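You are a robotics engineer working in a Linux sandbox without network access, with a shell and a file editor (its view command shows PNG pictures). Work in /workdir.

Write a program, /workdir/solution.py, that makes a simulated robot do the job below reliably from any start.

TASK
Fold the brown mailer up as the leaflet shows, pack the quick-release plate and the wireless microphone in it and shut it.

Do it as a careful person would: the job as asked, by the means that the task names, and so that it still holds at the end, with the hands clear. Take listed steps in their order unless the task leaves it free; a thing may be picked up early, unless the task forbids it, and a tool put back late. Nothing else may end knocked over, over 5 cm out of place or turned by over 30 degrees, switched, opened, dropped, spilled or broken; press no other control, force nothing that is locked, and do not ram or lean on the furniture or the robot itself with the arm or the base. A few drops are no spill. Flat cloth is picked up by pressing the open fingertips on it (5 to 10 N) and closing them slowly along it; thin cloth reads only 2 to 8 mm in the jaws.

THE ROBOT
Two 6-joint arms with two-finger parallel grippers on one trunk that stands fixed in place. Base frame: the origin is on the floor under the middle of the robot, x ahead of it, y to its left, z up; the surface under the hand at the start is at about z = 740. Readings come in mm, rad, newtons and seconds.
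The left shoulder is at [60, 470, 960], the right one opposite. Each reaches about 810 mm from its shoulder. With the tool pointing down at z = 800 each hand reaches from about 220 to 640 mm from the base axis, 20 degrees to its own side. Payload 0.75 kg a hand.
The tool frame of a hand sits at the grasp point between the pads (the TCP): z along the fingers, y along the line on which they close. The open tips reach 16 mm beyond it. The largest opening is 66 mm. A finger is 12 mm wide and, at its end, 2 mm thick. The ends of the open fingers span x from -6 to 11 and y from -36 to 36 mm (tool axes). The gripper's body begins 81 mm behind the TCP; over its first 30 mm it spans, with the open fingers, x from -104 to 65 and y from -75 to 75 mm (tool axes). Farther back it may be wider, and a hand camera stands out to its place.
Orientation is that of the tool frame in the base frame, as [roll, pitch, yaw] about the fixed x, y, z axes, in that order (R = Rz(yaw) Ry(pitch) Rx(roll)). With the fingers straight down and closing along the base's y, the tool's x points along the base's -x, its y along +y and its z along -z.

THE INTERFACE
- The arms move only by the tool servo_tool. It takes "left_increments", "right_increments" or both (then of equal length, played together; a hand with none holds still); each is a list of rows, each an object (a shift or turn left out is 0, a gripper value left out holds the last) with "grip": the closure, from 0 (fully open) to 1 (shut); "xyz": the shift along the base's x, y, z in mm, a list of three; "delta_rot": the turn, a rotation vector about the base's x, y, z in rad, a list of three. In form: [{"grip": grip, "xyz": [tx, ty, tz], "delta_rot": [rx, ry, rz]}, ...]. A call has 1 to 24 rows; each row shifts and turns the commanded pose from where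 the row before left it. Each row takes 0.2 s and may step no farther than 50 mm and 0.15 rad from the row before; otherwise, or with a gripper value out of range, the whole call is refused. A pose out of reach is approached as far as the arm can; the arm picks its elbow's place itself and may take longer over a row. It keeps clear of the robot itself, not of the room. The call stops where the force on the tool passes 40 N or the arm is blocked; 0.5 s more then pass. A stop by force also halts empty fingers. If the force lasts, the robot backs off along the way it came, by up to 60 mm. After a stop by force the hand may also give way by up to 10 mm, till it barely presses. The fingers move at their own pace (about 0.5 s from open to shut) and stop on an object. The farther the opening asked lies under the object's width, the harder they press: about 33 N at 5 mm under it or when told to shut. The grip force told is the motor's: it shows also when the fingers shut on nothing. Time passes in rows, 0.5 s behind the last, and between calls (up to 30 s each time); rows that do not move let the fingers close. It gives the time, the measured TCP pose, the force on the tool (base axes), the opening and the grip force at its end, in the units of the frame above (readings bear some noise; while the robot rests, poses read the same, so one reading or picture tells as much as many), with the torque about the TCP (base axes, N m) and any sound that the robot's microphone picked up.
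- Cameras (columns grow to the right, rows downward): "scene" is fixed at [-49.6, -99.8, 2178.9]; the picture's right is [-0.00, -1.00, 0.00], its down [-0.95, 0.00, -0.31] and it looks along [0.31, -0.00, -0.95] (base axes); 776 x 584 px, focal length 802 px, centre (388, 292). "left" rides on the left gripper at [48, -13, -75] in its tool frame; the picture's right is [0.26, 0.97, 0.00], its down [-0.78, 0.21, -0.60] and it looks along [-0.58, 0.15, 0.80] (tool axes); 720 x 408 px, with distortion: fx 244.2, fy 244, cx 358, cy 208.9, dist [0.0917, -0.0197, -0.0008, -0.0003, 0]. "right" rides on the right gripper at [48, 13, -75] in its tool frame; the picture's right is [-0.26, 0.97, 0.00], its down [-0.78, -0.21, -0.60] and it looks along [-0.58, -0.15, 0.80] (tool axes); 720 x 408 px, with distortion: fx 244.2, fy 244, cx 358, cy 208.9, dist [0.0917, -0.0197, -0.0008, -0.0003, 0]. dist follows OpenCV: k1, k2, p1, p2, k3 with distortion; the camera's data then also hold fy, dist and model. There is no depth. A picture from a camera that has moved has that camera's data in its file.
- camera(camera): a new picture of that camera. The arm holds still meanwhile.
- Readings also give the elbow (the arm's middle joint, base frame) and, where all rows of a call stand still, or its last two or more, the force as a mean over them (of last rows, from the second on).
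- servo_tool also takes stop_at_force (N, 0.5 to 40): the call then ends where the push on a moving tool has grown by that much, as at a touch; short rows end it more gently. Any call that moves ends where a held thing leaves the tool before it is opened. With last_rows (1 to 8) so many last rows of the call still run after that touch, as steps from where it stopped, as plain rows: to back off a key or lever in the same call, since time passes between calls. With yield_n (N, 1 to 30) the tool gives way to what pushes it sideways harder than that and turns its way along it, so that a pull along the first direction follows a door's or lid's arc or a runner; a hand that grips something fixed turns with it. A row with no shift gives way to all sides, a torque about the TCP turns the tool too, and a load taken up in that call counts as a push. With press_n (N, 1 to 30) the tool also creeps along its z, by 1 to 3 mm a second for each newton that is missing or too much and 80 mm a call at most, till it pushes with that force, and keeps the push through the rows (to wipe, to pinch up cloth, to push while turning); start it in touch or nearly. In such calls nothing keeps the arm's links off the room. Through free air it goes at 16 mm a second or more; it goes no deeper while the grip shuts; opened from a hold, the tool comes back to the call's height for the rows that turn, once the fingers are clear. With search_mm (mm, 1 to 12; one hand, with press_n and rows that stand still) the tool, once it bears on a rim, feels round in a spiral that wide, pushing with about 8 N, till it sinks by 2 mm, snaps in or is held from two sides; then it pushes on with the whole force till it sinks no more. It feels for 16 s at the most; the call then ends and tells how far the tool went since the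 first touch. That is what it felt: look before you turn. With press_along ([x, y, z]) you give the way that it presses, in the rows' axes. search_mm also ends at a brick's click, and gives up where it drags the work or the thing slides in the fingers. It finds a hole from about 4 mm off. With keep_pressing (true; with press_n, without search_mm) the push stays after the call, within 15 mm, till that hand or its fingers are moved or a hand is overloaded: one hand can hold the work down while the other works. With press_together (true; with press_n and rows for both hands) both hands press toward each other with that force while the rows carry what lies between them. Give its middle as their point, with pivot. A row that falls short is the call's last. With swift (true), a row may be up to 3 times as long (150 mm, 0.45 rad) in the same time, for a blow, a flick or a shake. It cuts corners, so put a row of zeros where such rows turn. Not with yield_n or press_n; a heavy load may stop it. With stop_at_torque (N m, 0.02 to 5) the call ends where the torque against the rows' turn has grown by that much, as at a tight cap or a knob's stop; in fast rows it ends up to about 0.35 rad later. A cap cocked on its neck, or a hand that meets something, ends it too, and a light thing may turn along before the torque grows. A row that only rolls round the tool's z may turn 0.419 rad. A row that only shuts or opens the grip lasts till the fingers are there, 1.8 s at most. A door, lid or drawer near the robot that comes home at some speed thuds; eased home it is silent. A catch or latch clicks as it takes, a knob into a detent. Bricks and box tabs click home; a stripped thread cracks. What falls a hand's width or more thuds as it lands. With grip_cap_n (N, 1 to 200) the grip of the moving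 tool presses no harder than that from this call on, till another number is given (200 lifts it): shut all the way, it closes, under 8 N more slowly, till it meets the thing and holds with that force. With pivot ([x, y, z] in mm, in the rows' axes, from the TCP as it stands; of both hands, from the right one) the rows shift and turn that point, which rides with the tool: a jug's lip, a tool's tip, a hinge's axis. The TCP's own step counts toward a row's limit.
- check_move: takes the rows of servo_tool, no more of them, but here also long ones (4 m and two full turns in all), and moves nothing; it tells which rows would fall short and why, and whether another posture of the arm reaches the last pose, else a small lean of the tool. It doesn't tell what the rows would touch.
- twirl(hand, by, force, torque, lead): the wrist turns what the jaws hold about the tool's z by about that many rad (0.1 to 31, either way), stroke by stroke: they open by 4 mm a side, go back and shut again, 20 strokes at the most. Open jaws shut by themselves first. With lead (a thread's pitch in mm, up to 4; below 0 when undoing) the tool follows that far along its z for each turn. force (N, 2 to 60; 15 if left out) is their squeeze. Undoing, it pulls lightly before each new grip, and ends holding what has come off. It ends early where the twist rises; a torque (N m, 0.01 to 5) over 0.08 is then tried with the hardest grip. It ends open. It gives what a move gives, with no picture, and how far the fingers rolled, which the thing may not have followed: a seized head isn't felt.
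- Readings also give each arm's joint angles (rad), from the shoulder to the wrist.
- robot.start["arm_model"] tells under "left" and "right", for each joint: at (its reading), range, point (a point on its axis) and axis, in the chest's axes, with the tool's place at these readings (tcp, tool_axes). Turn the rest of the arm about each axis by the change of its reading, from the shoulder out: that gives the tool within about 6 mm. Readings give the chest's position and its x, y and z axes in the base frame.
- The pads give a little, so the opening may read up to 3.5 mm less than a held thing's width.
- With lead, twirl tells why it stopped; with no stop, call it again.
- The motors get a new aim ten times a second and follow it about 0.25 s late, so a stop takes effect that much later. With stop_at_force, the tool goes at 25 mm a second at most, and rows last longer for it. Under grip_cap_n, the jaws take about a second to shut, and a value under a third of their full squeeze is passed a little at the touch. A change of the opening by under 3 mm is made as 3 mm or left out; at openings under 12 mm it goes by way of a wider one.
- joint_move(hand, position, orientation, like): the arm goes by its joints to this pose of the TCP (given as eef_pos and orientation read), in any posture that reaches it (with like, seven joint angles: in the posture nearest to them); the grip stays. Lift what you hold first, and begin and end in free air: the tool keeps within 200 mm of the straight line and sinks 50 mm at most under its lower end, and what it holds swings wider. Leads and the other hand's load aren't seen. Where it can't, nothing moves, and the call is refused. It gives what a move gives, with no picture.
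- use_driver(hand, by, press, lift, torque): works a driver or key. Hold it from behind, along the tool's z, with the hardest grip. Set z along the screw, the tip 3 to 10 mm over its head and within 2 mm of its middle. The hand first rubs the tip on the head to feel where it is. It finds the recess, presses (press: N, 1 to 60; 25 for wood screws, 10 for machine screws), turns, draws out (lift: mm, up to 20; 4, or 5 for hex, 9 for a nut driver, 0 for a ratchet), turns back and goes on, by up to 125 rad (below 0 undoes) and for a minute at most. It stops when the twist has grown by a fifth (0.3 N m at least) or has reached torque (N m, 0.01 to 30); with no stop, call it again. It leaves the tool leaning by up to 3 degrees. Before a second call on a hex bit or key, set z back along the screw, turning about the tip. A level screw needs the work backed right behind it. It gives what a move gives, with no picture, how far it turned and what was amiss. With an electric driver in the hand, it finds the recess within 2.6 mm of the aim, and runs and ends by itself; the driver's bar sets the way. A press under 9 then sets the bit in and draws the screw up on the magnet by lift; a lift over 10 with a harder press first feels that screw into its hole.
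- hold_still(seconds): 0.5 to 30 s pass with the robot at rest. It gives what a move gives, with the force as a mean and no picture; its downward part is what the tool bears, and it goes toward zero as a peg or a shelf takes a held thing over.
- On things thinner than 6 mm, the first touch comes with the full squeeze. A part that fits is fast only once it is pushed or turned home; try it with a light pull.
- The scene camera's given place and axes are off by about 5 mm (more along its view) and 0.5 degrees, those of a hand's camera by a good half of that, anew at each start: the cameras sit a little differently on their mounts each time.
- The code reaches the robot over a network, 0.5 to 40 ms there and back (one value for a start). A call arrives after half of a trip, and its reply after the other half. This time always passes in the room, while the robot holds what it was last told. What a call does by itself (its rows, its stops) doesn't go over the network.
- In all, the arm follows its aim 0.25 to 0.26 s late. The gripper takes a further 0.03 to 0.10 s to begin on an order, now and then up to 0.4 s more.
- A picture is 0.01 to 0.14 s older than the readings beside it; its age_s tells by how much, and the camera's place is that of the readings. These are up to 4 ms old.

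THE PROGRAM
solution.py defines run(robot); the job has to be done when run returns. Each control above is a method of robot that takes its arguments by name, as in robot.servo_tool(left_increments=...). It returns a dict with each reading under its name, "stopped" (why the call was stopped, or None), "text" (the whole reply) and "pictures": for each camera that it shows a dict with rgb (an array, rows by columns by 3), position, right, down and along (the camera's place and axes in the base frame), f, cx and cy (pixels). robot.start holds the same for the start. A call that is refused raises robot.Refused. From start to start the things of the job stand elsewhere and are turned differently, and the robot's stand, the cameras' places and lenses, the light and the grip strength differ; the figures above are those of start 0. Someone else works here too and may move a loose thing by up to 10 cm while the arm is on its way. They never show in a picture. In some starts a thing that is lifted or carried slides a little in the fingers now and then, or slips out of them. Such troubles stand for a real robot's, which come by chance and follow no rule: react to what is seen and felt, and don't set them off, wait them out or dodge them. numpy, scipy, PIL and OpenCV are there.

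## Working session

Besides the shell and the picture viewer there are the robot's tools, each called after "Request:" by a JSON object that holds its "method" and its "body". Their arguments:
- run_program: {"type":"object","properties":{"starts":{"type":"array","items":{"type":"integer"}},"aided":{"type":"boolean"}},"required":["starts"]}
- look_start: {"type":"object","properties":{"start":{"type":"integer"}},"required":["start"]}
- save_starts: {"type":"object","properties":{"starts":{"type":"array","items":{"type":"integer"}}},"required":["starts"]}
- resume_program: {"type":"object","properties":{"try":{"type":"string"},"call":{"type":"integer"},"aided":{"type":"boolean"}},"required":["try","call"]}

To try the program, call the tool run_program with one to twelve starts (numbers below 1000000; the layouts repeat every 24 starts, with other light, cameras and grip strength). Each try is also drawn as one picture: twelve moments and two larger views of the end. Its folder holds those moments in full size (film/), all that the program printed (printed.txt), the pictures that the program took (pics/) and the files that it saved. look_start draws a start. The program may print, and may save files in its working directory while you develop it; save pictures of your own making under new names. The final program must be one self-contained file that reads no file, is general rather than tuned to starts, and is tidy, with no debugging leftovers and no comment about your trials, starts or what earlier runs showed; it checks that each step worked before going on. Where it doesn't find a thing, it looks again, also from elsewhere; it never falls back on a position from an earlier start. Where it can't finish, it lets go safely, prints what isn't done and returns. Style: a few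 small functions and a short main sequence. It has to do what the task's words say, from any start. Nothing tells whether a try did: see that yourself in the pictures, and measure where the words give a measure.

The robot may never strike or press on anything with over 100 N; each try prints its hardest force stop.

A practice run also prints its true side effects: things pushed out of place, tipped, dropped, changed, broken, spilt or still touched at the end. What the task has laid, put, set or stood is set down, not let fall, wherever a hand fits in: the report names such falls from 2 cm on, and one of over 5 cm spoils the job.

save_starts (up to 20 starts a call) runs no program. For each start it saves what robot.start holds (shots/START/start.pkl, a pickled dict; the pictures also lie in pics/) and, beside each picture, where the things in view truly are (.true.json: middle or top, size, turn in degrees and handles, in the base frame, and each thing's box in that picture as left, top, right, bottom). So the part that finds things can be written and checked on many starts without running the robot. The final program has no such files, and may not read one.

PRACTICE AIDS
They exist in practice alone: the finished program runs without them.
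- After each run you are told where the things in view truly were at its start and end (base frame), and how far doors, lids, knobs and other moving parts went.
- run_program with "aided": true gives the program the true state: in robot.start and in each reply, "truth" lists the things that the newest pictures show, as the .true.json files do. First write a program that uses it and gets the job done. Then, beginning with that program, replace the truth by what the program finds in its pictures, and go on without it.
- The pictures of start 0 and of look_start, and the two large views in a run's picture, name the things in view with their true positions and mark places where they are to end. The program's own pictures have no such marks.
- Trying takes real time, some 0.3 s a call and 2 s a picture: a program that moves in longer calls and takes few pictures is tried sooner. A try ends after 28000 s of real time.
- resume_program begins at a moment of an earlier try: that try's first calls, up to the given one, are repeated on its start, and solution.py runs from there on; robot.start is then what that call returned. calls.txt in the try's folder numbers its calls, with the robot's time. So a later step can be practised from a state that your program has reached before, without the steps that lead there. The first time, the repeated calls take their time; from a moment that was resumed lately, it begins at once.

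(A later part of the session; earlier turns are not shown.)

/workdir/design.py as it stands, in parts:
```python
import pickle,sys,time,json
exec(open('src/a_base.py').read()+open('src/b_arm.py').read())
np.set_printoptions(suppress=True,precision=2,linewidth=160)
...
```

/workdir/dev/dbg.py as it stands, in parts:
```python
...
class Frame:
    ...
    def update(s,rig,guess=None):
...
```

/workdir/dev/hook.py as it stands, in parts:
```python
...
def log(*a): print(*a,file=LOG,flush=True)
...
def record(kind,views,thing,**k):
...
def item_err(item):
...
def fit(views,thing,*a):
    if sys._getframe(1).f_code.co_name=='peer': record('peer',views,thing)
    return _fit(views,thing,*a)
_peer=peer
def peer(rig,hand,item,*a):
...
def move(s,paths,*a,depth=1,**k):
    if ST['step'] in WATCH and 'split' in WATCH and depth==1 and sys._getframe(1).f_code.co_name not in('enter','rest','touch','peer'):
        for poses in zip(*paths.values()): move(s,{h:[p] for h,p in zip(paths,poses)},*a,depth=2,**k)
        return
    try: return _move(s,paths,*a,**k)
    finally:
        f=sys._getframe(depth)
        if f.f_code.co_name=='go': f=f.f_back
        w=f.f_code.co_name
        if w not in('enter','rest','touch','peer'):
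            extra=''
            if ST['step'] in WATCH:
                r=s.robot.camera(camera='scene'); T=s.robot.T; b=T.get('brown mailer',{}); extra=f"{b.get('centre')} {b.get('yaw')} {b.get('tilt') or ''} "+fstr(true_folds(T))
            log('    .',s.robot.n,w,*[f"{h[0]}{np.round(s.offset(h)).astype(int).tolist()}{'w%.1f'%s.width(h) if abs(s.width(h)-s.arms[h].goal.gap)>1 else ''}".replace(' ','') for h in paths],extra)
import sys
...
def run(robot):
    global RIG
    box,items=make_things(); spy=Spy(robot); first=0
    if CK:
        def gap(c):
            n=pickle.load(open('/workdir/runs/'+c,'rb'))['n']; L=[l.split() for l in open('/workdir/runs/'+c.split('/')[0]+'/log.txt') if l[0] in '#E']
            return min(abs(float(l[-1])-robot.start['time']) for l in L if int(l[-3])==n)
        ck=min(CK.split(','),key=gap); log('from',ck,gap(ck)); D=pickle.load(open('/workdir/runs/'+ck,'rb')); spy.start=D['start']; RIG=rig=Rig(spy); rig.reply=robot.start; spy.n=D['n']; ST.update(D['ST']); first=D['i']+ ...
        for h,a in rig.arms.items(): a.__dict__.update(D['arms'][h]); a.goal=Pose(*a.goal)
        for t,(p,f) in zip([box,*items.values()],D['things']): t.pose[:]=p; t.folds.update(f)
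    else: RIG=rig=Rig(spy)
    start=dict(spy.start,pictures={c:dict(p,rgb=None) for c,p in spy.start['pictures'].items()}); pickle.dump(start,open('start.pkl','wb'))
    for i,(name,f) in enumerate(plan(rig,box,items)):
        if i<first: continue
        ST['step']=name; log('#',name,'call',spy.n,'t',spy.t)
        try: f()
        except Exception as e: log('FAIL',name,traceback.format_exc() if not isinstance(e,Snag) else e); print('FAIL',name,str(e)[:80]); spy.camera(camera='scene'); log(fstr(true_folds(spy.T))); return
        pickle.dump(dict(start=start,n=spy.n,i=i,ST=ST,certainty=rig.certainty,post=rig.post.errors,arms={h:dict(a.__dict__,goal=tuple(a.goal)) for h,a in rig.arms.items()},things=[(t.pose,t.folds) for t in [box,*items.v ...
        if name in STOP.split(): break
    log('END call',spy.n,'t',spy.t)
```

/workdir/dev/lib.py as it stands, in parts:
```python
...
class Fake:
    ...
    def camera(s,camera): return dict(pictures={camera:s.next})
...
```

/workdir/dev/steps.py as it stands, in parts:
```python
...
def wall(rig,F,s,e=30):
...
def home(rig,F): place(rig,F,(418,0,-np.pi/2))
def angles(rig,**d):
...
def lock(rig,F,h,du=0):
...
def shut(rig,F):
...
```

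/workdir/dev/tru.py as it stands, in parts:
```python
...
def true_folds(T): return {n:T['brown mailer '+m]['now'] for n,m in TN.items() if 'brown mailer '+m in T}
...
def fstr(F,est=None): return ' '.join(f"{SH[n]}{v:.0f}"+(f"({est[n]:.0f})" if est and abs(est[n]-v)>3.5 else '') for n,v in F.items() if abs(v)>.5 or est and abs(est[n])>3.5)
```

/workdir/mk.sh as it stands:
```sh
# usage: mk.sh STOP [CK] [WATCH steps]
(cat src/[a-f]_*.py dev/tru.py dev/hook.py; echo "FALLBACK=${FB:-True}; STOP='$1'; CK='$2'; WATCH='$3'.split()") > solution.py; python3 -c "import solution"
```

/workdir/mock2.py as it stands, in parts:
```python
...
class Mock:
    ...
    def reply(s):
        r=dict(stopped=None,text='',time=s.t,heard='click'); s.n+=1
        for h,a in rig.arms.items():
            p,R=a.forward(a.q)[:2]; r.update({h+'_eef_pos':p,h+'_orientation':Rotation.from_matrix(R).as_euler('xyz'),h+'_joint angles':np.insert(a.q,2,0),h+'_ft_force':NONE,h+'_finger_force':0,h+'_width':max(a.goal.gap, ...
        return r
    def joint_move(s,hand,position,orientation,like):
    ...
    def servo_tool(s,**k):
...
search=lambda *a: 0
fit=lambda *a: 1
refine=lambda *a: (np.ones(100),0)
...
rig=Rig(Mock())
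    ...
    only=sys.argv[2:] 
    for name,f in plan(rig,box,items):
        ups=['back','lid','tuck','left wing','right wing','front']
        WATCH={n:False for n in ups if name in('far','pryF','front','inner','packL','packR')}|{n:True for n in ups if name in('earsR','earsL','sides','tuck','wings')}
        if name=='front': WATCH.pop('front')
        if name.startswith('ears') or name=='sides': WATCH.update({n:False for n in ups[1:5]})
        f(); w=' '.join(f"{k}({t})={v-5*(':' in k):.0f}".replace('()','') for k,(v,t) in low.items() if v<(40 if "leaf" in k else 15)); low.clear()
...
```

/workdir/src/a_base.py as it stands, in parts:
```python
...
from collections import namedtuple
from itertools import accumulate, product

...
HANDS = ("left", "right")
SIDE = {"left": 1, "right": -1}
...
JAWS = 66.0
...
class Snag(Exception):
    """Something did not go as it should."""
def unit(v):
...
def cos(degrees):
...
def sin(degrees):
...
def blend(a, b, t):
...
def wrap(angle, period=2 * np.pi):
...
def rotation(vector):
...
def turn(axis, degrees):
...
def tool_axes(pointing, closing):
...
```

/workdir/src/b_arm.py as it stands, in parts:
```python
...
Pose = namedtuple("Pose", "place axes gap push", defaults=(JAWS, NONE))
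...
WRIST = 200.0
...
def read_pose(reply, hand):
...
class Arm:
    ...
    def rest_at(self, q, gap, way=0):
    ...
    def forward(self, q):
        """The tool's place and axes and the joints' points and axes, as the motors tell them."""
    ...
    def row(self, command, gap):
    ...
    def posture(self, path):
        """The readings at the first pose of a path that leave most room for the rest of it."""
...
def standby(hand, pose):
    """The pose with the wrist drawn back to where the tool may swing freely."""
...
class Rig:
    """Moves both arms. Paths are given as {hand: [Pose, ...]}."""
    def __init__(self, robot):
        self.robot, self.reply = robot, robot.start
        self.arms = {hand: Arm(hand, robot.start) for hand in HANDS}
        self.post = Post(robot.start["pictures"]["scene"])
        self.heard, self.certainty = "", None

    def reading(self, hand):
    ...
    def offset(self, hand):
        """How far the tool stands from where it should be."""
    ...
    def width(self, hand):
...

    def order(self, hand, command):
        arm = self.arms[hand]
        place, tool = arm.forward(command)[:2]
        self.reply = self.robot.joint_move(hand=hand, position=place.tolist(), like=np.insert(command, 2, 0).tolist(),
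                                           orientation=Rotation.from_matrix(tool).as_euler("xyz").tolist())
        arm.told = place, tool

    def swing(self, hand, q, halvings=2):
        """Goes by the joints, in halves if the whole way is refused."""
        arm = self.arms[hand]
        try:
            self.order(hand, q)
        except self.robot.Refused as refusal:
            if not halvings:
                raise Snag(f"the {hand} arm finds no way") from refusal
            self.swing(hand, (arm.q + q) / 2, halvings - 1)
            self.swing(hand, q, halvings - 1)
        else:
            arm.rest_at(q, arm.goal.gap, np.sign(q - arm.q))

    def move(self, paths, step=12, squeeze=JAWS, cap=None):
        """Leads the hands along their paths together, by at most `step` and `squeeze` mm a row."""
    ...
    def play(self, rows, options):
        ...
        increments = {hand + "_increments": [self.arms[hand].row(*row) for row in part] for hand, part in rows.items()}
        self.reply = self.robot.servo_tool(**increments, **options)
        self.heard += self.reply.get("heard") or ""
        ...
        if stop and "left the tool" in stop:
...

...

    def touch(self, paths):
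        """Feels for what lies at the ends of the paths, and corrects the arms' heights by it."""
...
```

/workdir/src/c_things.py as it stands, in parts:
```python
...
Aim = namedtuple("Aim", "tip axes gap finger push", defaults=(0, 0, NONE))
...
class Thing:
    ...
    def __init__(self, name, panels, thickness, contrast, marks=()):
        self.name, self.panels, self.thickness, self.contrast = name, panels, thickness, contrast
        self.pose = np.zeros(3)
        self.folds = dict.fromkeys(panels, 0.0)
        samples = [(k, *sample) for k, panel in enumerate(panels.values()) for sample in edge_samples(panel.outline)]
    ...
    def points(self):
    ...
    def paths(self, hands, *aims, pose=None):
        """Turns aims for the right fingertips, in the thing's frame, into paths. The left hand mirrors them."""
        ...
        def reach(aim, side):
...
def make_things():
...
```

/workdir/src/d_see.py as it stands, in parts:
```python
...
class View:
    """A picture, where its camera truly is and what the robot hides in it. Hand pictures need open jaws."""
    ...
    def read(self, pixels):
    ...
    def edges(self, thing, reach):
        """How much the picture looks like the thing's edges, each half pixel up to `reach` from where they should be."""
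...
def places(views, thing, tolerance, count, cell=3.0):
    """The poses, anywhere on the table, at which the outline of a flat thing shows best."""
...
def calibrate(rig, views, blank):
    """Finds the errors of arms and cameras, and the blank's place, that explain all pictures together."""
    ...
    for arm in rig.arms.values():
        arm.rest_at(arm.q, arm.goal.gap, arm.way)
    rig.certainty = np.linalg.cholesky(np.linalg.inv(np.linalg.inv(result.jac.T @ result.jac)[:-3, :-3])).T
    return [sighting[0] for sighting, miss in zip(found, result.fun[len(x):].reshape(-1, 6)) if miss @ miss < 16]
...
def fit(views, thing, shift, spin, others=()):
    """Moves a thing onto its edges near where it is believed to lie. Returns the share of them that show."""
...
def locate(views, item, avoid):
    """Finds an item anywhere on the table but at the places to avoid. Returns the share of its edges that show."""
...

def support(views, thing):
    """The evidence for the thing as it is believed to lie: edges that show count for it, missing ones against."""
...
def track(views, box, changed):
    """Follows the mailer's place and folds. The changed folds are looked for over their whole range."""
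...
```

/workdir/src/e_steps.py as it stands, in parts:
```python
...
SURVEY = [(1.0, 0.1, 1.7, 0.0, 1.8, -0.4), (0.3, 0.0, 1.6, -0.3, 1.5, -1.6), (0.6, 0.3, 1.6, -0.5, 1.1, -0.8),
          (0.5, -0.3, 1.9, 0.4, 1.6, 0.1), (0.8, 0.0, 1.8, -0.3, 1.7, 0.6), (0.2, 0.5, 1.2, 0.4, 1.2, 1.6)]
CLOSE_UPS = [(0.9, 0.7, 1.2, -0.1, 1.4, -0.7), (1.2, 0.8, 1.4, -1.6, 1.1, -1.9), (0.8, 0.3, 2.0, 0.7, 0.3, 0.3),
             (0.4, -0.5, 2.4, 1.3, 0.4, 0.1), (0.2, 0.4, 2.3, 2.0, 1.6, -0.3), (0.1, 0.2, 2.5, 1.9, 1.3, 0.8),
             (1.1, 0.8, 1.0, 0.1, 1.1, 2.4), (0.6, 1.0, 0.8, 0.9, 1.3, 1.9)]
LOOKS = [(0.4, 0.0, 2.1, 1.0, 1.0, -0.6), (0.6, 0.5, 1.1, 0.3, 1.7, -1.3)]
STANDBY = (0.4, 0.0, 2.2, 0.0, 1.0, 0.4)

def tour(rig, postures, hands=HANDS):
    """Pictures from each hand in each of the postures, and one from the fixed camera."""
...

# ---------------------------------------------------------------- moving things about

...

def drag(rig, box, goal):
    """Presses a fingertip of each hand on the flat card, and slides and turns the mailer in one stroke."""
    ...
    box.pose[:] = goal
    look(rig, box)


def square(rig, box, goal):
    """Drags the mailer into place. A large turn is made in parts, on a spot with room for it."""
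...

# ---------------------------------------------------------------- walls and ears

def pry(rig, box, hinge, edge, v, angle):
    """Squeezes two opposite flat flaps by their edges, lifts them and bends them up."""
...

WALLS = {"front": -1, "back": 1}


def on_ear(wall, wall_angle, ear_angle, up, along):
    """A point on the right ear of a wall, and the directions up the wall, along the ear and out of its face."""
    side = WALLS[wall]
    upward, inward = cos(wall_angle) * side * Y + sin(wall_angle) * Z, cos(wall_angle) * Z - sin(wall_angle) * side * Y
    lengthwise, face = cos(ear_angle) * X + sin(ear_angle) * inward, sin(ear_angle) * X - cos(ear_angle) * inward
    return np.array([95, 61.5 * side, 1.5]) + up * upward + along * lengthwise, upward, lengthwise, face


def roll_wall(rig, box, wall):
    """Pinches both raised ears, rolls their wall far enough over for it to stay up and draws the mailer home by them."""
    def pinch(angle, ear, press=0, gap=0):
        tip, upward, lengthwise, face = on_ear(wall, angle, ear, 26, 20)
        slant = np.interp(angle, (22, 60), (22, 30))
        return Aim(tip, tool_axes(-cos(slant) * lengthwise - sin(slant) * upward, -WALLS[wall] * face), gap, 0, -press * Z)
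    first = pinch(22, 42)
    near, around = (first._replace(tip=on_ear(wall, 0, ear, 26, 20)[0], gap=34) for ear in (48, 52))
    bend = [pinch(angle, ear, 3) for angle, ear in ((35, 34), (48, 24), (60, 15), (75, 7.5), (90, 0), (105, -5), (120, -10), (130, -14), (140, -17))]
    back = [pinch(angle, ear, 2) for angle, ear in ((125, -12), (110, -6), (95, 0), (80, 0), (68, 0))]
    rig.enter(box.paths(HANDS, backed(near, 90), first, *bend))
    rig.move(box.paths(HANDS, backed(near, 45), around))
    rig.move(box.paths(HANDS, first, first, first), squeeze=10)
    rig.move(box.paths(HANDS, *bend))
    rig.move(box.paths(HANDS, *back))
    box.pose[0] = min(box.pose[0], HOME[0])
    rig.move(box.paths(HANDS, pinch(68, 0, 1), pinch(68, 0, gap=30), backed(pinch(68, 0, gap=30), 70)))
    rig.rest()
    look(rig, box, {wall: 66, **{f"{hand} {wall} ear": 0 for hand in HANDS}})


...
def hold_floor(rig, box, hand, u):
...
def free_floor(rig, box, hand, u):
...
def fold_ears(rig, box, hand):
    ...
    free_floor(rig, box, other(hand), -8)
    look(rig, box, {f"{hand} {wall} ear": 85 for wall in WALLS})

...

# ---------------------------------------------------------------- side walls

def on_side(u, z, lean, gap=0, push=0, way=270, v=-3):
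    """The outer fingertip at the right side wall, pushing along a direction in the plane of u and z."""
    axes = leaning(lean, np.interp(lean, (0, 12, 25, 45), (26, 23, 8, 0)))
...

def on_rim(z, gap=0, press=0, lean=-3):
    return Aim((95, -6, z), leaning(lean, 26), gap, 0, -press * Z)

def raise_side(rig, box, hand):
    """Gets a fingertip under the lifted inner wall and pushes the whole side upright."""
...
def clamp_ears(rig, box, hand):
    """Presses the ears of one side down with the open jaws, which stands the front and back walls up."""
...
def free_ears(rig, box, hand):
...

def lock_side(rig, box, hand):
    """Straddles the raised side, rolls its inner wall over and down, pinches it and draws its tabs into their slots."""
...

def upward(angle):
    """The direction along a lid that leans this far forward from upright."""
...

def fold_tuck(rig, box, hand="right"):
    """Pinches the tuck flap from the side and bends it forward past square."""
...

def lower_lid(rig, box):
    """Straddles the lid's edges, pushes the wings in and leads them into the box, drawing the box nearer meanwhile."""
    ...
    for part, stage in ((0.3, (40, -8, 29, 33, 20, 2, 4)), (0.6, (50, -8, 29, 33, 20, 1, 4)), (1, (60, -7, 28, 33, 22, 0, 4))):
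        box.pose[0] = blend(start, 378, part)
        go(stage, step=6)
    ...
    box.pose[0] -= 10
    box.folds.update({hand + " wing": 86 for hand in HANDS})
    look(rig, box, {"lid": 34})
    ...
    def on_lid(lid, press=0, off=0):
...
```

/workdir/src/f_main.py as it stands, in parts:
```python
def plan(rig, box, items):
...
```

Request:
{"method": "resume_program", "body": {"try": "068_start57", "call": 146, "aided": true}}

```text
start 57: the program ran to its end; ended at 229 s after 45 calls; force stops 0; side effects: none; picture: runs/069_start57/film.png
truly, at the start (base frame, mm): brown mailer middle [364.0, -14.0, 741.0], turned -54.0 degrees; quick-release plate middle [484.0, 354.0, 748.0], turned -145.0 degrees; brown mailer inside top [367.0, -12.0, 743.0], turned -54.0 degrees; wireless microphone middle [557.0, -251.0, 749.0], turned -14.0 degrees; brown mailer left back ear middle [367.0, 139.0, 741.0], turned to 0.0 degrees (shut 90.0, open 0.0); brown mailer left lid wing middle [450.0, 183.0, 741.0], turned to 0.0 degrees (shut 90.0, open 0.0); brown mailer left wall top middle [268.0, 120.0, 741.0], turned to 0.0 degrees (shut 90.0, open 0.0); brown mailer left inner wall middle [248.0, 148.0, 741.0], turned to 0.0 degrees (shut 90.0, open 0.0); brown mailer left outer wall middle [288.0, 91.0, 741.0], turned to 0.0 degrees (shut 90.0, open 0.0); brown mailer back wall middle [439.0, 40.0, 741.0], turned to -0.0 degrees (shut 90.0, open 0.0); brown mailer lid middle [514.0, 93.0, 741.0], turned to -0.0 degrees (shut 90.0, open 0.0); brown mailer left front ear middle [218.0, 32.0, 741.0], turned to -0.0 degrees (shut 90.0, open 0.0); brown mailer tuck flap middle [585.0, 144.0, 741.0], turned to -0.0 degrees (shut 90.0, open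 0.0); brown mailer front wall middle [288.0, -68.0, 741.0], turned to 0.0 degrees (shut 90.0, open 0.0); brown mailer right lid wing middle [579.0, 4.0, 741.0], turned to 0.0 degrees (shut 90.0, open 0.0); brown mailer right back ear middle [509.0, -60.0, 741.0], turned to 0.0 degrees (shut 90.0, open 0.0)
truly, at the end (base frame, mm): brown mailer middle [315.0, -12.0, 742.0], turned -89.0 degrees; quick-release plate middle [391.0, 431.0, 748.0], turned 147.0 degrees; brown mailer inside top [319.0, -12.0, 743.0], turned -89.0 degrees; wireless microphone middle [453.0, -299.0, 749.0], turned -6.0 degrees; brown mailer right inner wall middle [317.0, -212.0, 742.0], turned to 0.0 degrees (shut 90.0, open 0.0); brown mailer left inner wall middle [313.0, 187.0, 742.0], turned to -0.0 degrees (shut 90.0, open 0.0); brown mailer right wall top middle [317.0, -177.0, 742.0], turned to 0.2 degrees (shut 90.0, open 0.0); brown mailer left wall top middle [313.0, 152.0, 742.0], turned to 0.5 degrees (shut 90.0, open 0.0); brown mailer right outer wall middle [317.0, -142.0, 742.0], turned to 0.4 degrees (shut 90.0, open 0.0); brown mailer right back ear middle [408.0, -132.0, 751.0], turned to 19.9 degrees (shut 90.0, open 0.0); brown mailer left outer wall middle [314.0, 118.0, 742.0], turned to -0.1 degrees (shut 90.0, open 0.0); brown mailer right front ear middle [225.0, -136.0, 742.0], turned to 0.5 degrees (shut 90.0, open 0.0); brown mailer left back ear middle [405.0, 108.0, 755.0], turned to 28.0 degrees (shut 90.0, open 0.0); brown mailer left front ear middle [222.0, 109.0, 742.0], turned to 0.0 degrees (shut 90.0, open 0.0); brown mailer right lid wing middle [502.0, -121.0, 742.0], turned to 0.3 degrees (shut 90.0, open 0.0); brown mailer left lid wing middle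 [499.0, 100.0, 742.0], turned to 0.1 degrees (shut 90.0, open 0.0)
truly, parts that move: brown mailer left back ear turns from 90 (shut) to 0 (open) degrees: 0 at the start, 0 to 41.6 on the way, 28 at the end; brown mailer left lid wing turns from 90 (shut) to 0 (open) degrees: 0 at the start, 0 to 0.1 on the way, 0.1 at the end; brown mailer left wall top turns from 90 (shut) to 0 (open) degrees: 0 at the start, 0 to 0.6 on the way, 0.5 at the end; brown mailer left inner wall turns from 90 (shut) to 0 (open) degrees: 0 at the start, 0 to 0 on the way, -0 at the end; brown mailer left outer wall turns from 90 (shut) to 0 (open) degrees: 0 at the start, -0.1 to 0 on the way, -0.1 at the end; brown mailer back wall turns from 90 (shut) to 0 (open) degrees: -0 at the start, -0 to -0 on the way, -0 at the end; brown mailer lid turns from 90 (shut) to 0 (open) degrees: -0 at the start, -0 to -0 on the way, -0 at the end; brown mailer left front ear turns from 90 (shut) to 0 (open) degrees: -0 at the start, -0 to -0 on the way, 0 at the end
```

```bash
cd /workdir; cat runs/069_start57/log.txt | cut -c1-170; sed -n '128,147p' runs/068_start57/calls.txt | cut -c1-150 | paste - - - -; cat runs/069_start57/calls.txt | tail -47 | head -5
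```

```text
from 068_start57/calib.pkl 9.299999999999983
# pryB call 146 t 0
   touch -1.2(+0.6) -1.7(-0.3)
    . 153 pry l[-1,-1,1] r[1,1,1] [314.0, 0.0, 742.0] -89.0  
    . 155 pry l[2,8,1] r[2,-5,0] [314.0, 2.0, 742.0] -89.0  
    . 157 pry l[2,10,-6] r[3,-10,-5] [315.0, 0.0, 741.0] -89.0  lbe1 rbe2
    . 159 pry l[2,11,-5] r[3,-10,-5] [315.0, 0.0, 742.0] -89.0  lbe11 rbe12
    . 161 pry l[3,12,-3] r[3,-11,-3] [315.0, 0.0, 742.0] -89.0  lbe26 rbe24
    . 163 pry l[4,9,2] r[4,-10,1] [316.0, 0.0, 742.0] -89.0  lbe42 rbe39
    . 165 pry l[3,2,4] r[3,-3,4] [315.0, -12.0, 742.0] -89.0  lbe35 rbe20
    . 167 pry l[0,0,3] r[1,-1,3] [315.0, -12.0, 742.0] -89.0  lbe28 rbe20
    . 169 pry l[0,2,-3] r[-1,-3,-2] [315.0, -12.0, 742.0] -89.0  lbe28 rbe20
    . 171 pry l[-1,2,-3] r[-1,-3,-4] [315.0, -12.0, 742.0] -89.0  lbe28 rbe20
    . 173 pry l[0,-1,0] r[0,2,1] [315.0, -12.0, 742.0] -89.0  lbe28 rbe20
    . 175 pry l[-1,1,0] r[1,2,0] [315.0, -12.0, 742.0] -89.0  lbe28 rbe20
    . 177 pry l[0,0,-1] r[1,1,0] [315.0, -12.0, 742.0] -89.0  lbe28 rbe20
    . 179 pry l[0,-1,-1] r[1,2,0] [315.0, -12.0, 742.0] -89.0  lbe28 rbe20
  look 0.54 3.8s at (315 -12 -89.3)  err [-0.1 -0.3 -0.1] L-0(4) lbe28 lw0(4) rbe20
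END call 191 t 229.0
128 170.5 s camera	129 172.1 s joint_move	130 172.1 s camera	131 173.5 s joint_move
132 174.6 s joint_move	133 175.6 s joint_move	134 175.7 s camera	135 177.2 s joint_move
136 177.2 s camera	137 179.9 s joint_move	138 180.0 s camera	139 181.6 s joint_move
140 181.6 s camera	141 183.9 s joint_move	142 183.9 s camera	143 189.0 s joint_move
144 190.0 s joint_move	145 191.6 s servo_tool	146 193.3 s servo_tool	147 194.6 s servo_tool
145 191.5 s servo_tool
146 193.2 s servo_tool
147 194.8 s joint_move
148 196.4 s joint_move
149 197.9 s servo_tool
```

```bash
cd /workdir
cp -r src dev/src_v2; python3 - <<'E'
import re
def sub(f,a,b):
    s=open(f).read(); assert s.count(a)==1,(f,a,s.count(a)); open(f,'w').write(s.replace(a,b))
def cut(f,a,b,new):
    s=open(f).read(); i=s.index(a); j=s.index(b,i) if b else len(s); open(f,'w').write(s[:i]+new+s[j:])
A,B,D,E_='src/a_base.py','src/b_arm.py','src/d_see.py','src/e_steps.py'
sub(A,"from itertools","from contextlib import suppress\nfrom itertools")
sub(B,'self.heard, self.certainty = "", None','self.working, self.heard, self.certainty = set(), "", None')
cut(B,"    def order(self","    def swing(",'''    def take_in(self, reply):
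        """Keeps the readings of a move and returns why it ended early, if it did."""
        self.reply = reply
        self.heard += reply.get("heard") or ""
        return reply.get("stopped") or next((key for key in reply if "reach" in key), None)

    def halt(self, reason):
        for hand, arm in self.arms.items():
            arm.told = read_pose(self.reply, hand)
            arm.rest_at(self.reading(hand), self.width(hand))
        raise Snag(reason)

    def order(self, hand, command):
        arm = self.arms[hand]
        place, tool = arm.forward(command)[:2]
        stop = self.take_in(self.robot.joint_move(hand=hand, position=place.tolist(), like=np.insert(command, 2, 0).tolist(),
                                                  orientation=Rotation.from_matrix(tool).as_euler("xyz").tolist()))
        arm.told = place, tool
        if stop:
            self.halt(stop)

''')
cut(B,"        self.reply = self.robot.servo_tool(","    def touch(",'''        stop = self.take_in(self.robot.servo_tool(**increments, **options))
        if not stop:
            return 24
        if "left the tool" not in stop:
            self.halt(stop)
        done = int(stop.split("row ")[1].split()[0].strip(":"))
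        with suppress(self.robot.Refused):
            for hand, part in rows.items():
                self.order(hand, part[done - 1][0])
            return done
        self.halt(stop)

    def enter(self, paths):
        """Brings hands from standby to the first poses of their paths."""
        for hand, path in paths.items():
            self.swing(hand, self.arms[hand].posture([standby(hand, path[0])] + path))
        self.working.update(paths)
        self.move({hand: path[:1] for hand, path in paths.items()}, step=40)

    def rest(self, hands=HANDS):
        ends = {hand: standby(hand, self.arms[hand].goal) for hand in HANDS if hand in hands}
        self.move({hand: [end, end._replace(gap=JAWS)] for hand, end in ends.items()}, step=40)
        self.working -= set(ends)

    def withdraw(self):
        """Lets go and draws the working hands back to standby, in several goes if they are caught."""
        for _, hand in product(range(3), HANDS):
            if hand in self.working:
                place, axes = self.arms[hand].goal[:2]
                loose = Pose(place, axes, min(JAWS, self.width(hand) + 20))
                with suppress(Snag):
                    self.move({hand: [loose, loose, loose._replace(place=place - 60 * axes[:, 2] + 40 * Z)]}, step=16, cap=200)
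                    self.rest(hand)

    def pinch(self, paths):
        """Shuts the jaws at the given poses and makes sure that card is between them."""
        self.move({hand: 3 * path for hand, path in paths.items()}, squeeze=10)
        if min(map(self.width, paths)) < 0.8:
            raise Snag("the jaws have missed the card")

''')
sub(D,"""        arm.rest_at(arm.q, arm.goal.gap, arm.way)
""","""        arm.rise = 0.0
        arm.rest_at(arm.q, arm.goal.gap, arm.way)
""")
sub(D,"def support(views","""def agreement(view, thing):
    \"\"\"The share of the thing's edges that one picture shows about where they should be.\"\"\"
    strength = view.edges(thing, 3).strength
    return np.sum(strength.max(axis=1) > 0.08) / (len(strength) + 3)


def support(views""")

cut(E_,"def tour(","# ---------------------------------------------------------------- moving",'''def tour(rig, postures):
    """Pictures from each hand in each of the postures, and one from the fixed camera."""
    views = []
    for hand in HANDS:
        for q in postures:
            rig.swing(hand, np.array(q))
            views.append(View(rig, hand))
        rig.swing(hand, np.array(STANDBY))
    return views + [View(rig, "scene")]


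def survey(rig, box, items):
    """Finds the blank, calibrates the robot on it and finds the items."""
    rig.rest()
    views = []
    for postures in (SURVEY, LOOKS):
        views += tour(rig, postures)
        box.pose[:], = places(views, box, 12, 1)
        if len(calibrate(rig, views, box)) >= 6:
            locate(views, items["left"], [])
            locate(views, items["right"], [items["left"].pose])
            return
    raise Snag("the flat mailer is not to be seen")


def look(rig, box, angles):
    """Brings the model of the mailer up to date. Returns by how much the folds fall short of the angles expected."""
    views = []
    for postures in (LOOKS, SURVEY):
        views += tour(rig, postures)
        box.folds.update(angles)
        if track(views, box, angles) > 0.25:
            return max((angle - box.folds[name] for name, angle in angles.items()), default=0)
    raise Snag("the mailer is not to be seen")


def attempt(rig, action, *arguments):
    """Runs an action and backs off if it snags. Tells whether it ran to its end."""
    try:
        action(rig, *arguments)
    except Snag as snag:
        print("Backing off:", snag)
        rig.withdraw()
        return False
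    return True


def fold(rig, box, action, angles, slack=10):
    """Repeats an action until a look shows the folds at their angles."""
    for _ in range(3):
        attempt(rig, action, box)
        if look(rig, box, angles) < slack:
            return
    raise Snag("the card does not stay folded")


''')
cut(E_,"# ---------------------------------------------------------------- moving","# ---------------------------------------------------------------- walls",'''# ---------------------------------------------------------------- sliding the blank

UPRIGHT = tool_axes(-Z, -X)
SPOTS = {"back": np.array([320, 0, -np.pi / 2]), "front": np.array([432, 0, -np.pi / 2])}
TURNING_SPOT = np.array([390, 30])
FOLDING_X, SHUTTING_X = 395, 378


def other(hand):
    return HANDS[hand == "left"]


def leaning(inward, nod=0):
    return turn(Y, inward) @ turn(X, nod) @ UPRIGHT


def backed(aim, distance):
    return aim._replace(tip=aim.tip - distance * aim.axes[:, 2])


def placed(pose, point):
    return pose[:2] + rotation(pose[2] * Z)[:2, :2] @ point


@@DRAG

def square(rig, box, goal, slack=1):
    """Drags the mailer into place. A large turn is made in parts, on a spot with room for it."""
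    for _ in range(12):
        spin = wrap(goal[2] - box.pose[2])
        if np.all(np.abs([*(box.pose - goal)[:2], spin]) < slack * np.array([7, 6, 0.035])):
            return
        yaw = box.pose[2] + spin / (1 + abs(spin) // 0.87)
        attempt(rig, drag, box, goal if abs(spin) < 0.87 else np.r_[placed(np.r_[TURNING_SPOT, yaw], (0, -55)), yaw])
        look(rig, box, {})
    raise Snag("the mailer does not slide into place")


def line_up(rig, box):
    """Lays the blank straight before the robot and calibrates the arms on it in their working postures."""
    square(rig, box, SPOTS["back"])
    calibrate(rig, tour(rig, LOOKS + CLOSE_UPS), box)


'''.replace('@@DRAG',(lambda s:s[s.index('def drag('):s.index('    look(rig, box)\n\n\ndef square')])(open('dev/src_v2/e_steps.py').read())))
cut(E_,"def pry(rig","def on_ear(",'''WALLS = {"front": -1, "back": 1}


def pry(rig, box, hinge, edge, v, angle, bite):
    """Squeezes two opposite flat flaps by their edges, lifts them and bends them up."""
    def at(u, z, lean=2):
        return Aim((u, v, z), leaning(lean))

    def arc(angle, wider=0):
        radius = edge - hinge - np.interp(angle, (10, 40), (8, bite)) + wider
        return at(hinge + radius * cos(angle), 1.5 + radius * sin(angle), 2 + 0.4 * angle)
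    rig.enter(box.paths(HANDS, at(edge + 25, 90), arc(angle)))
    rig.touch(box.paths(HANDS, at(edge + 12, 25), at(edge + 10, 0)))
    rig.move(box.paths(HANDS, at(edge + 10, -1), at(edge - 4, -0.5)), step=4)
    rig.move(box.paths(HANDS, *map(arc, np.linspace(6, angle, 8))), step=8)
    rig.move(box.paths(HANDS, arc(0.6 * angle, bite + 4), arc(0.3 * angle, bite + 22), at(edge + 35, 40), at(edge + 35, 100)))
    rig.rest()


def pry_ears(rig, box, wall):
    pry(rig, box, 95, 151.5, 88 * WALLS[wall], 92, 15)


def pry_inner_walls(rig, box):
    pry(rig, box, 168, 228, 0, 60, 10)


''')
sub(E_,"    rig.move(box.paths(HANDS, first, first, first), squeeze=10)\n","    rig.pinch(box.paths(HANDS, first))\n")
sub(E_,"HOME[0])","FOLDING_X)")
sub(E_,'''    look(rig, box, {wall: 66, **{f"{hand} {wall} ear": 0 for hand in HANDS}})
''','''

def raise_wall(rig, box, wall):
    """Pries up the ears of a wall to serve as handles, and raises the wall by them."""
    ears = [f"{hand} {wall} ear" for hand in HANDS]
    for slack in (1, 2) * 3:
        square(rig, box, SPOTS[wall], slack)
        if min(box.folds[ear] for ear in ears) < 34:
            attempt(rig, pry_ears, box, wall)
            look(rig, box, dict.fromkeys(ears, 44))
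        else:
            attempt(rig, roll_wall, box, wall)
            look(rig, box, {wall: 65, **dict.fromkeys(ears, 0)})
        if box.folds[wall] > 45:
            return
    raise Snag("the wall does not stay up")
''')
cut(E_,'''    look(rig, box, {f"{hand} {wall} ear": 85''',"# ---------------------------------------------------------------- side walls","\n\n")
sub(E_,"The outer fingertip at the right side wall","The inner fingertip at the right side wall")
sub(E_,'''def on_rim(z, gap=0, press=0, lean=-3):
    return Aim((95, -6, z)''','''def on_rim(z, gap=0, press=0, lean=-3, u=95):
    return Aim((u, -6, z)''')
cut(E_,"def lock_side(","def upward(",'''def roll_over(rig, box, hand):
    """Straddles the raised side and rolls its inner wall over and down."""
    def go(*stages, **pace):
        rig.move(box.paths(hand, *(on_side(*stage) for stage in stages)), **pace)
    go((84, 88, 30, 0, 3, 205), (91, 79, 15, 0, 4, 205), (91, 79, 15, 44, 4, 205), step=6, squeeze=4)
    go((88, 77, 15, 44, 14, 220), (84, 73, 12, 44, 22, 228), step=2.5)
    go((80, 68, 8, 44, 18, 232), (72, 58, 4, 40, 11, 245), (67, 45, 0, 36, 7, 260), (68, 32, 0, 34, 4), (69, 21, 0, 33, 2), step=5)


def seat_tabs(rig, box, hand):
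    """Pinches the rolled wall and draws its tabs into their slots, then presses on its top until both have clicked."""
    def go(*aims, **pace):
        rig.move(box.paths(hand, *aims), **pace)
    rig.heard = ""
    for _ in range(3):
        go(on_side(80, 20, 0, 21), on_rim(20, 10), *[on_rim(20)] * 3, step=5, squeeze=4)
        if not 6 < rig.width(hand) < 14:
            raise Snag("the side has not rolled over")
        go(on_rim(19, 0, 8), *(on_rim(z, 0, 12) for z in (18, 17, 14, 11)), cap=8)
        go(*[on_rim(14, 0, 10, 0)] * 3, cap=200)
        u = 92 - SIDE[hand] * rig.offset(hand) @ -Y
        go(on_rim(14, lean=0), on_rim(14, 33, lean=0), on_rim(82, 33, lean=0), step=20, squeeze=8)
        if rig.heard.count("click") < 2:
            go(*(on_rim(z, 0, press, 0, u) for z, press in ((82, 0), (82, 0), (69, 0), (68, 24), (68, 24), (69, 0), (82, 0))), step=5)
        if rig.heard.count("click") >= 2:
            return
        go(on_side(66, 82, 0, 44), on_side(67, 45, 0, 40, 5), on_side(69, 21, 0, 33, 2))
    raise Snag("the tabs do not click home")


def roll_first_side(rig, box, hand):
    helper = other(hand)
    hold_floor(rig, box, helper, 15)
    raise_side(rig, box, hand)
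    free_floor(rig, box, helper, 15)
    clamp_ears(rig, box, helper)
    roll_over(rig, box, hand)
    seat_tabs(rig, box, hand)
    free_ears(rig, box, helper)
    rig.rest(hand)


def roll_second_side(rig, box, hand):
    helper = other(hand)
    rig.enter(box.paths(helper, on_rim(110, 33, lean=0), on_rim(14, lean=0)))
    rig.move(box.paths(helper, on_rim(16, 33, lean=0)), step=16)
    rig.pinch(box.paths(helper, on_rim(16, lean=0)))
    rig.move(box.paths(helper, on_rim(14, 0, 10, 0)))
    raise_side(rig, box, hand)
    box.pose[1] += rig.offset(helper)[1]
    roll_over(rig, box, hand)
    seat_tabs(rig, box, hand)
    rig.move(box.paths(helper, on_rim(14, lean=0), on_rim(14, 33, lean=0), on_rim(100, 33, lean=0)), step=20, squeeze=8)
    rig.rest()


def lock_side(rig, box, hand):
    """Rolls up one side until its tabs are heard to lock."""
    for _ in range(3):
        locked = attempt(rig, roll_second_side if box.folds[other(hand) + " top"] else roll_first_side, box, hand)
        if locked:
            box.folds.update({"front": 89, "back": 88, hand + " front ear": 90, hand + " back ear": 90, hand + " top": 80, hand + " inner": 100})
        if look(rig, box, {hand + " outer": 90}) < 15 and locked:
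            return
    raise Snag("the side does not lock")


# ---------------------------------------------------------------- the items

def over(z, lean, gap, u=0):
    """A grasp across an item's width, with the hand's camera toward its v."""
    return Aim((u, -4, z), leaning(*lean) @ turn(Z, 180), gap)


def parking_spot(hand):
    return np.array([400, 430 * SIDE[hand], SIDE[hand] - np.pi / 2])


def grasp_lean(rig, hand, item):
    """Turns the item's frame the way that suits the wrist and returns the least lean that brings it within reach."""
    easiest = SIDE[hand] * 1.83 - np.pi / 2
    item.pose[2] = easiest + wrap(item.pose[2] - easiest, np.pi)
    for lean in sorted(product(range(-15, 16, 3), range(-32, 41, 6)), key=lambda lean: 3 * abs(lean[0]) + abs(lean[1] - 4)):
        pose = item.paths(hand, over(5, lean, JAWS))[hand][0]
        if np.linalg.norm(pose.place - WRIST * pose.axes[:, 2] - rig.arms[hand].points[1]) < 580:
            return lean
    raise Snag(item.name + " is out of reach")


def peer(rig, hand, item, lean):
    """Looks at an item from both sides and from close by, and leaves the open hand over it."""
    above, close, grasp = item.paths(hand, *(over(z, lean, JAWS) for z in (105, 60, 5)))[hand]
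    aside = 45 * unit(np.cross(Z, grasp.place - rig.arms[hand].points[1]))
    spots = [above._replace(place=above.place + aside), above._replace(place=above.place - aside), close]
    rig.enter({hand: spots + [grasp]})
    views = []
    for spot in spots:
        rig.move({hand: [spot]}, step=30)
        views.append(View(rig, hand))
    fit(views, item, 8, 0.1)
    if min(agreement(view, item) for view in views) < 0.62:
        raise Snag(item.name + " is not where it was")


def holds(rig, hand):
    return rig.reply[hand + "_finger_force"] > 4 and 41 < rig.width(hand) < 54


def carry(rig, hand, paths, step):
    rig.move(paths, step)
    if not holds(rig, hand):
        raise Snag("the item is not in the fingers")


def pick_up(rig, hand, item):
    """Takes an item and brings it, just off the table, to the parking spot. Returns the lean of the grasp."""
    roll, nod = grasp_lean(rig, hand, item)
    peer(rig, hand, item, (roll, nod))
    rig.move(item.paths(hand, over(45, (roll, nod), JAWS), over(5, (roll, nod), JAWS)), step=16)
    if rig.offset(hand)[2] > 6:
        raise Snag("a finger has landed on " + item.name)
    carry(rig, hand, item.paths(hand, *(over(z, (roll, nod), 33) for z in (5, 5, 5, 19))), 12)
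    for k in (0, 2, 1):
        item.pose[k] = parking_spot(hand)[k]
        carry(rig, hand, item.paths(hand, over(19, (0, nod), 33)), 20)
    return 0, nod


def set_down(rig, hand, item, lean):
    carry(rig, hand, item.paths(hand, *[over(5, lean, 33)] * 2, pose=parking_spot(hand)), 12)
    rig.move(item.paths(hand, *(over(z, lean, JAWS) for z in (5, 5, 70)), pose=parking_spot(hand)))
    rig.rest(hand)


def park(rig, box, hand, item):
    set_down(rig, hand, item, pick_up(rig, hand, item))


def pack(rig, box, hand, item):
    """Lays an item on the floor of the box, on the hand's side, and sees that it lies there."""
    def at(*stages, gap=33):
        return box.paths(hand, *(over(z, lean, gap, u) for u, z in stages))
    if np.linalg.norm((item.pose - parking_spot(hand))[:2]) > 60:
        park(rig, box, hand, item)
    lean = pick_up(rig, hand, item)
    carry(rig, hand, at((240, 19), (190, 95), (34, 95)), 30)
    carry(rig, hand, at((34, 30), (34, 8), (34, 8)), 12)
    if rig.offset(hand)[2] > 8:
        carry(rig, hand, at((34, 95), (190, 95), (240, 19)), 30)
        set_down(rig, hand, item, lean)
        raise Snag(item.name + " catches on the box")
    rig.move(at((34, 8), (34, 8), (34, 90), gap=rig.width(hand) + 6), step=20)
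    rig.move(at((34, 100), (34, 100), gap=JAWS))
    view = View(rig, hand)
    rig.move(at((200, 130), gap=JAWS), step=25)
    rig.rest(hand)
    item.pose[:] = *placed(box.pose, (-34 * SIDE[hand], 0)), box.pose[2]
    fit([view], item, 5, 0.06)
    if agreement(view, item) < 0.5:
        raise Snag(item.name + " is not to be seen in the box")


def shift_item(rig, box, action, items, hand):
    """Parks or packs the hand's item, and looks for it anew whenever it gets away."""
    item, misses = items[hand], []
    for _ in range(5):
        if attempt(rig, action, box, hand, item):
            return
        misses.append(item.pose.copy())
        locate(tour(rig, SURVEY), item, [items[other(hand)].pose, *misses[2:]])
        if action is pack:
            look(rig, box, {})
            if np.all(np.abs((item.pose - box.pose)[:2]) < (45, 75)):
                return
    raise Snag(item.name + " keeps getting away")


# ---------------------------------------------------------------- the lid

''')
cut(E_,"def fold_tuck(","def lower_lid(",'''def on_lid(box, u, along, forward=0):
    """A point on the lid, were it tipped forward by so much more, and the lid's lean from upright."""
    back = box.folds["back"]
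    lean = back + box.folds["lid"] - 90 + forward
    return np.array([u, 61.5 + 63 * cos(back), 1.5 + 63 * sin(back)]) + along * upward(lean), lean


def bend_flaps(rig, box, hands, pinch, start, angle, rest):
    """Pinches flaps that stand at `start`, bends them to `angle` and lets them go at `rest`."""
    start *= start > 12
    bend = [pinch(a, 0, 4) for a in np.linspace(start, angle, 8)[1:]]
    rig.enter(box.paths(hands, backed(pinch(start, 30), 90), pinch(start), *bend))
    rig.move(box.paths(hands, pinch(start, 30)), step=16)
    rig.pinch(box.paths(hands, pinch(start)))
    rig.move(box.paths(hands, *bend))
    rig.move(box.paths(hands, *map(pinch, np.linspace(angle, rest + 5, 4)[1:]), pinch(rest, 24), backed(pinch(rest, 24), 70)))
    rig.rest(hands)


def fold_tuck(rig, box):
    """Pinches the tuck flap from the side and bends it forward past square."""
    def pinch(angle, gap=0, press=0):
        hinge, lean = on_lid(box, 35, 119.8, press)
        along = upward(lean + angle)
        return Aim(hinge + 22 * along, tool_axes(-cos(62) * along - sin(62) * X, -upward(lean + angle + 90)), gap, 0, -press * Z)
    bend_flaps(rig, box, "right", pinch, box.folds["tuck"], 112, 54)


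def fold_wings(rig, box):
    """Pinches the lid's wings and bends them forward."""
    def pinch(angle, gap=0, _=0):
        hinge, lean = on_lid(box, 87.2, 78)
        along, face = cos(angle) * X + sin(angle) * upward(lean + 90), cos(angle) * upward(lean + 90) - sin(angle) * X
        return Aim(hinge + 14 * along, tool_axes(-along, face), gap)
    hands = [hand for hand in HANDS if box.folds[hand + " wing"] < 33]
    bend_flaps(rig, box, hands, pinch, min(box.folds[hand + " wing"] for hand in HANDS), 88, 45)


''')
sub(E_,"blend(start, 378, part)","blend(start, SHUTTING_X, part)")
cut(E_,'''    box.folds.update({hand + " wing": 86''',None,'''

def lead_tuck(rig, box):
    """With the left hand behind the box, leads the tuck flap in behind the front wall."""
    def stop(off, u=0, push=0):
        return Aim((u, 69 + off, 38 + u / 2), turn(Y, 52) @ tool_axes(-Z, X) @ turn(Y, -20), 36, 0, -push * Y)

    def on_tuck(lid, tuck, push=0, down=0, off=0, along=36):
        tip = np.array([0, 62, 64.5]) + 119.8 * upward(lid) + along * upward(lid + tuck) + (2 + off) * upward(lid + tuck - 90)
        return Aim(tip, turn(X, 40) @ tool_axes(-Z, Y), 42, -1, push * upward(lid + tuck + 90) + down * upward(lid + tuck))

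    def both(left, right):
        return {**box.paths("left", *left), **box.paths("right", *right)}
    lid, tuck = box.folds["lid"], box.folds["tuck"]
    rig.enter(both([stop(25, 130), stop(0)], [on_tuck(lid, tuck, off=50), on_tuck(lid, tuck), on_tuck(60, 112)]))
    rig.move(both([stop(15), stop(0)], [on_tuck(lid, tuck, off=20), on_tuck(lid, tuck, off=8)]), step=16)
    rig.move(both([stop(0, push=push) for push in (0, 0, 1, 2)],
                  [on_tuck(lid, tuck), on_tuck(44, 75, 2), on_tuck(50, 95, 4), on_tuck(56, 112, 5, 1)]), step=5)
    rig.move(both([stop(0, push=2)] * 3, [on_tuck(62, 112, 5, 3), on_tuck(69, 109, 5, 5, along=34), on_tuck(73, 105, 3, 6, along=30)]), step=4)
    rig.move(both([stop(0), stop(25)], [backed(on_tuck(73, 105, along=30), distance) for distance in (12, 60)]), step=8)
    rig.move(both([stop(25, 130)], [on_top(60, off=30)]), step=20)
    rig.rest("left")


def on_top(lid, press=0, off=0):
    return Aim(np.array([0, 62, 66 + off]) + 98 * upward(lid), turn(X, 30) @ tool_axes(-Z, Y), 0, 0, -press * Z)


def shut_lid(rig, box):
    """Leads the tuck flap in, unless it is in already, and presses the lid home."""
    if box.folds["lid"] < 65 or box.folds["tuck"] < 80:
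        lead_tuck(rig, box)
    else:
        rig.enter(box.paths("right", on_top(60, off=30), on_top(90)))
    rig.move(box.paths("right", on_top(68), on_top(80, 10), on_top(90, 14), on_top(91, 18)), step=5)
    rig.move(box.paths("right", on_top(90), on_top(90, off=80)), step=10)
    rig.rest("right")
''')
open('src/f_main.py','w').write('''

# ---------------------------------------------------------------- the job

def both_sides(name, angle):
    return {f"{hand} {name}": angle for hand in HANDS}


def steps(items):
    """The job as rows of what is to be done, the function that does it and its further arguments."""
    return [("find the things", survey, items),
            *((f"set {items[hand].name} aside", shift_item, park, items, hand) for hand in HANDS),
            ("lay the blank straight", line_up),
            *((f"raise the {wall} wall", raise_wall, wall) for wall in ("back", "front")),
            *((f"fold in the {hand} ears", fold, partial(fold_ears, hand=hand), {f"{hand} {wall} ear": 85 for wall in WALLS})
              for hand in ("right", "left")),
            ("lift the inner walls", fold, pry_inner_walls, both_sides("inner", 22)),
            *((f"roll up and lock the {hand} side", lock_side, hand) for hand in ("right", "left")),
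            *((f"pack {items[hand].name}", shift_item, pack, items, hand) for hand in HANDS),
            ("fold the tuck flap", fold, fold_tuck, {"tuck": 53}),
            ("fold the lid's wings", fold, fold_wings, both_sides("wing", 42)),
            ("lead the wings into the box", fold, lower_lid, {"lid": 34, **both_sides("wing", 86)}),
            ("shut the lid", fold, shut_lid, {"lid": 91, "tuck": 88}, 5)]


def run(robot):
    rig, (box, items) = Rig(robot), make_things()
    todo = steps(items)
    try:
        while todo:
            _, step, *arguments = todo[0]
            step(rig, box, *arguments)
            todo.pop(0)
    except (Snag, robot.Refused) as trouble:
        rig.withdraw()
        print(f"Stopped: {trouble}. Not done: {'; '.join(row[0] for row in todo)}.")
    else:
        print("The mailer is folded, packed and shut.")
''')
sub(A,"from itertools","from functools import partial\nfrom itertools")
E
grep -n "finger_force" runs/068_start48/printed.txt | head -2; grep -h "tuck\|wings" runs/068_start{48,68}/log.txt | grep '^    \.'
```

```text
    . 399 fold_tuck r[-1,-1,-1] 
    . 400 fold_tuck r[1,1,-1]w1.7 
    . 401 fold_tuck r[0,0,1]w1.7 
    . 402 fold_tuck r[-2,1,-4] 
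    . 418 fold_wings l[-1,0,-3] r[0,-1,-3] 
    . 419 fold_wings l[1,-1,-2]w1.7 r[0,0,-4]w1.7 
    . 420 fold_wings l[-2,-1,-2]w2.0 r[-1,1,-4]w1.7 
    . 421 fold_wings l[0,1,-3] r[1,0,-2] 
    . 455 fold_tuck r[-2,0,-2] 
    . 456 fold_tuck r[0,0,-2] 
    . 457 fold_tuck r[-1,-1,-9] 
    . 458 fold_tuck r[0,1,-5] 
    . 474 fold_wings l[-2,0,0] r[-2,0,-3] 
    . 475 fold_wings l[0,0,-1]w2.0 r[-2,1,-3]w2.0 
    . 476 fold_wings l[-2,-2,0]w2.0 r[-1,0,-3]w2.0 
    . 477 fold_wings l[1,-1,-2] r[1,1,0] 
```

```bash
cd /workdir; cat > ed.py <<'E'
def sub(f,a,b):
    s=open(f).read(); assert s.count(a)==1,(f,a,s.count(a)); open(f,'w').write(s.replace(a,b))
def cut(f,a,b,new):
    s=open(f).read(); i=s.index(a); j=s.index(b,i) if b else len(s); open(f,'w').write(s[:i]+new+s[j:])
A,B,C,D,E,F,H=['/workdir/'+f for f in('src/a_base.py','src/b_arm.py','src/c_things.py','src/d_see.py','src/e_steps.py','src/f_main.py','dev/hook.py')]
E
python3 - <<'X'
from ed import *
sub(B,"arm.rest_at(self.reading(hand), self.width(hand))","arm.rest_at(self.reading(hand), arm.goal.gap)")
sub(E,"u = 92 - SIDE[hand] * rig.offset(hand) @ -Y","u = 92 + SIDE[hand] * rig.offset(hand)[1]")
sub(C,"        self.pose = np.zeros(3)\n","        self.pose, self.misses = np.zeros(3), []\n")
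sub(E,'''        raise Snag(item.name + " is not where''','''        item.misses.append(item.pose.copy())
        raise Snag(item.name + " is not where''')
sub(E,"    item, misses = items[hand], []\n","    item = items[hand]\n")
sub(E,"        misses.append(item.pose.copy())\n        locate","        locate")
sub(E,"*misses[2:]","*item.misses[1:]")
cut(E,"    carry(rig, hand, at((240, 19), (190","    rig.move(at((34, 8), (34, 8), (34, 90)",'''    try:
        carry(rig, hand, at((240, 19), (190, 95), (34, 95)), 30)
        carry(rig, hand, at((34, 30), (34, 8), (34, 8)), 12)
        if rig.offset(hand)[2] > 8:
            raise Snag(item.name + " catches on the box")
    except Snag:
        if holds(rig, hand):
            carry(rig, hand, at((abs(rig.arms[hand].goal.place[1] - box.pose[1]), 95), (190, 95), (240, 19)), 30)
            set_down(rig, hand, item, lean)
        raise
''')
cut(H,"_peer=peer","_touch=",'''_agreement=agreement
def agreement(view,item):
    r=_agreement(view,item); ST.setdefault('ag',[]).append('%.2f'%r); return r
def logged(f):
    def g(rig,*a):
        try: return f(rig,*a)
        finally:
            item=[x for x in a if isinstance(x,Thing)][-1]; ag=ST.pop('ag',[])
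            if ag: log('  '+f.__name__,*ag,item_err(item))
    g.__name__=f.__name__; return g
peer=logged(peer); pack=logged(pack)
_attempt=attempt
def attempt(rig,action,*a):
    def g(rig,*a):
        try: return action(rig,*a)
        except Snag as e: log('  SNAG',getattr(action,'__name__','')  ,str(e)[:90]); raise
    return _attempt(rig,g,*a)
''')
sub(H,"if sys._getframe(1).f_code.co_name=='peer': record('peer',views,thing)","if sys._getframe(1).f_code.co_name in('peer','pack'): record(sys._getframe(1).f_code.co_name,views,thing)")
sub(H,"if f.f_code.co_name=='go': f=f.f_back","if f.f_code.co_name in('go','carry'): f=f.f_back")
sub(H,"if abs(s.width(h)-s.arms[h].goal.gap)>1 else","if abs(s.width(h)-s.arms[h].goal.gap)>1 or w=='pinch' else")
sub(H,"    for i,(name,f) in enumerate(plan(rig,box,items)):\n","    for i,(name,(_,step,*args)) in enumerate(zip('survey parkL parkR line back front earsR earsL inner lockR lockL packL packR tuck wings lower shut'.split(),steps(items))):\n")
sub(H,"try: f()","try: step(rig,box,*args)")
sub(H,"spy.camera(camera='scene'); log(fstr(true_folds(spy.T))); return","rig.withdraw(); spy.camera(camera='scene'); log(fstr(true_folds(spy.T))); return")
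sub(H,"def run(robot):\n    global RIG","def print(*a): pass\ndef run(robot):\n    global RIG")
m='/workdir/mock2.py'
sub(m,"h+'_finger_force':0,h+'_width':max(a.goal.gap,3)","h+'_finger_force':30,h+'_width':45 if a.goal.gap==33 else max(a.goal.gap,8)")
sub(m,"heard='click'","heard='click, click' if s.n%7==0 else ''")
sub(m,"fit=lambda *a: 1","fit=agreement=lambda *a: 1")
sub(m,"for name,f in plan(rig,box,items):","for name,(_,step,*args) in zip('survey parkL parkR line back front earsR earsL inner lockR lockL packL packR tuck wings lower shut'.split(),steps(items)):\n        f=lambda: (step(rig,box,*args),name in('packR','lockR') and tour(rig,SURVEY))")
sub(m,"('earsR','earsL','sides','tuck','wings')","('earsR','earsL','lockR','lockL','tuck','wings')")
sub(m,"or name=='sides'","or name[:4]=='lock'")
X
python3 mock2.py 14
```

```text
survey leafr(14.b0@[ 618. -286.  969.])=31
back lowl=6 lowr=6 leafr(14.rail@[ 478. -232.  781.])=29
front lowl=6 lowr=6 leafr(14.rail@[ 471. -230.  777.])=33 l:lid(rail)=-4 l:left wing(dummy)=-20 r:lid(rail)=-4 r:right wing(dummy)=-20
earsR leafr(14.rail@[ 537. -259.  808.])=-1 r:right wing(rail)=0
earsL l:left wing(rail)=0
lockR leafr(14.b0@[ 618. -286.  969.])=31
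packR leafr(14.b0@[ 618. -286.  969.])=31
wings leafr(14.rail@[ 536. -229.  862.])=30
lower leafr(14.rail@[ 551. -231.  872.])=24
shut liml(J2)=10
time 760 calls 416 pics 159
```

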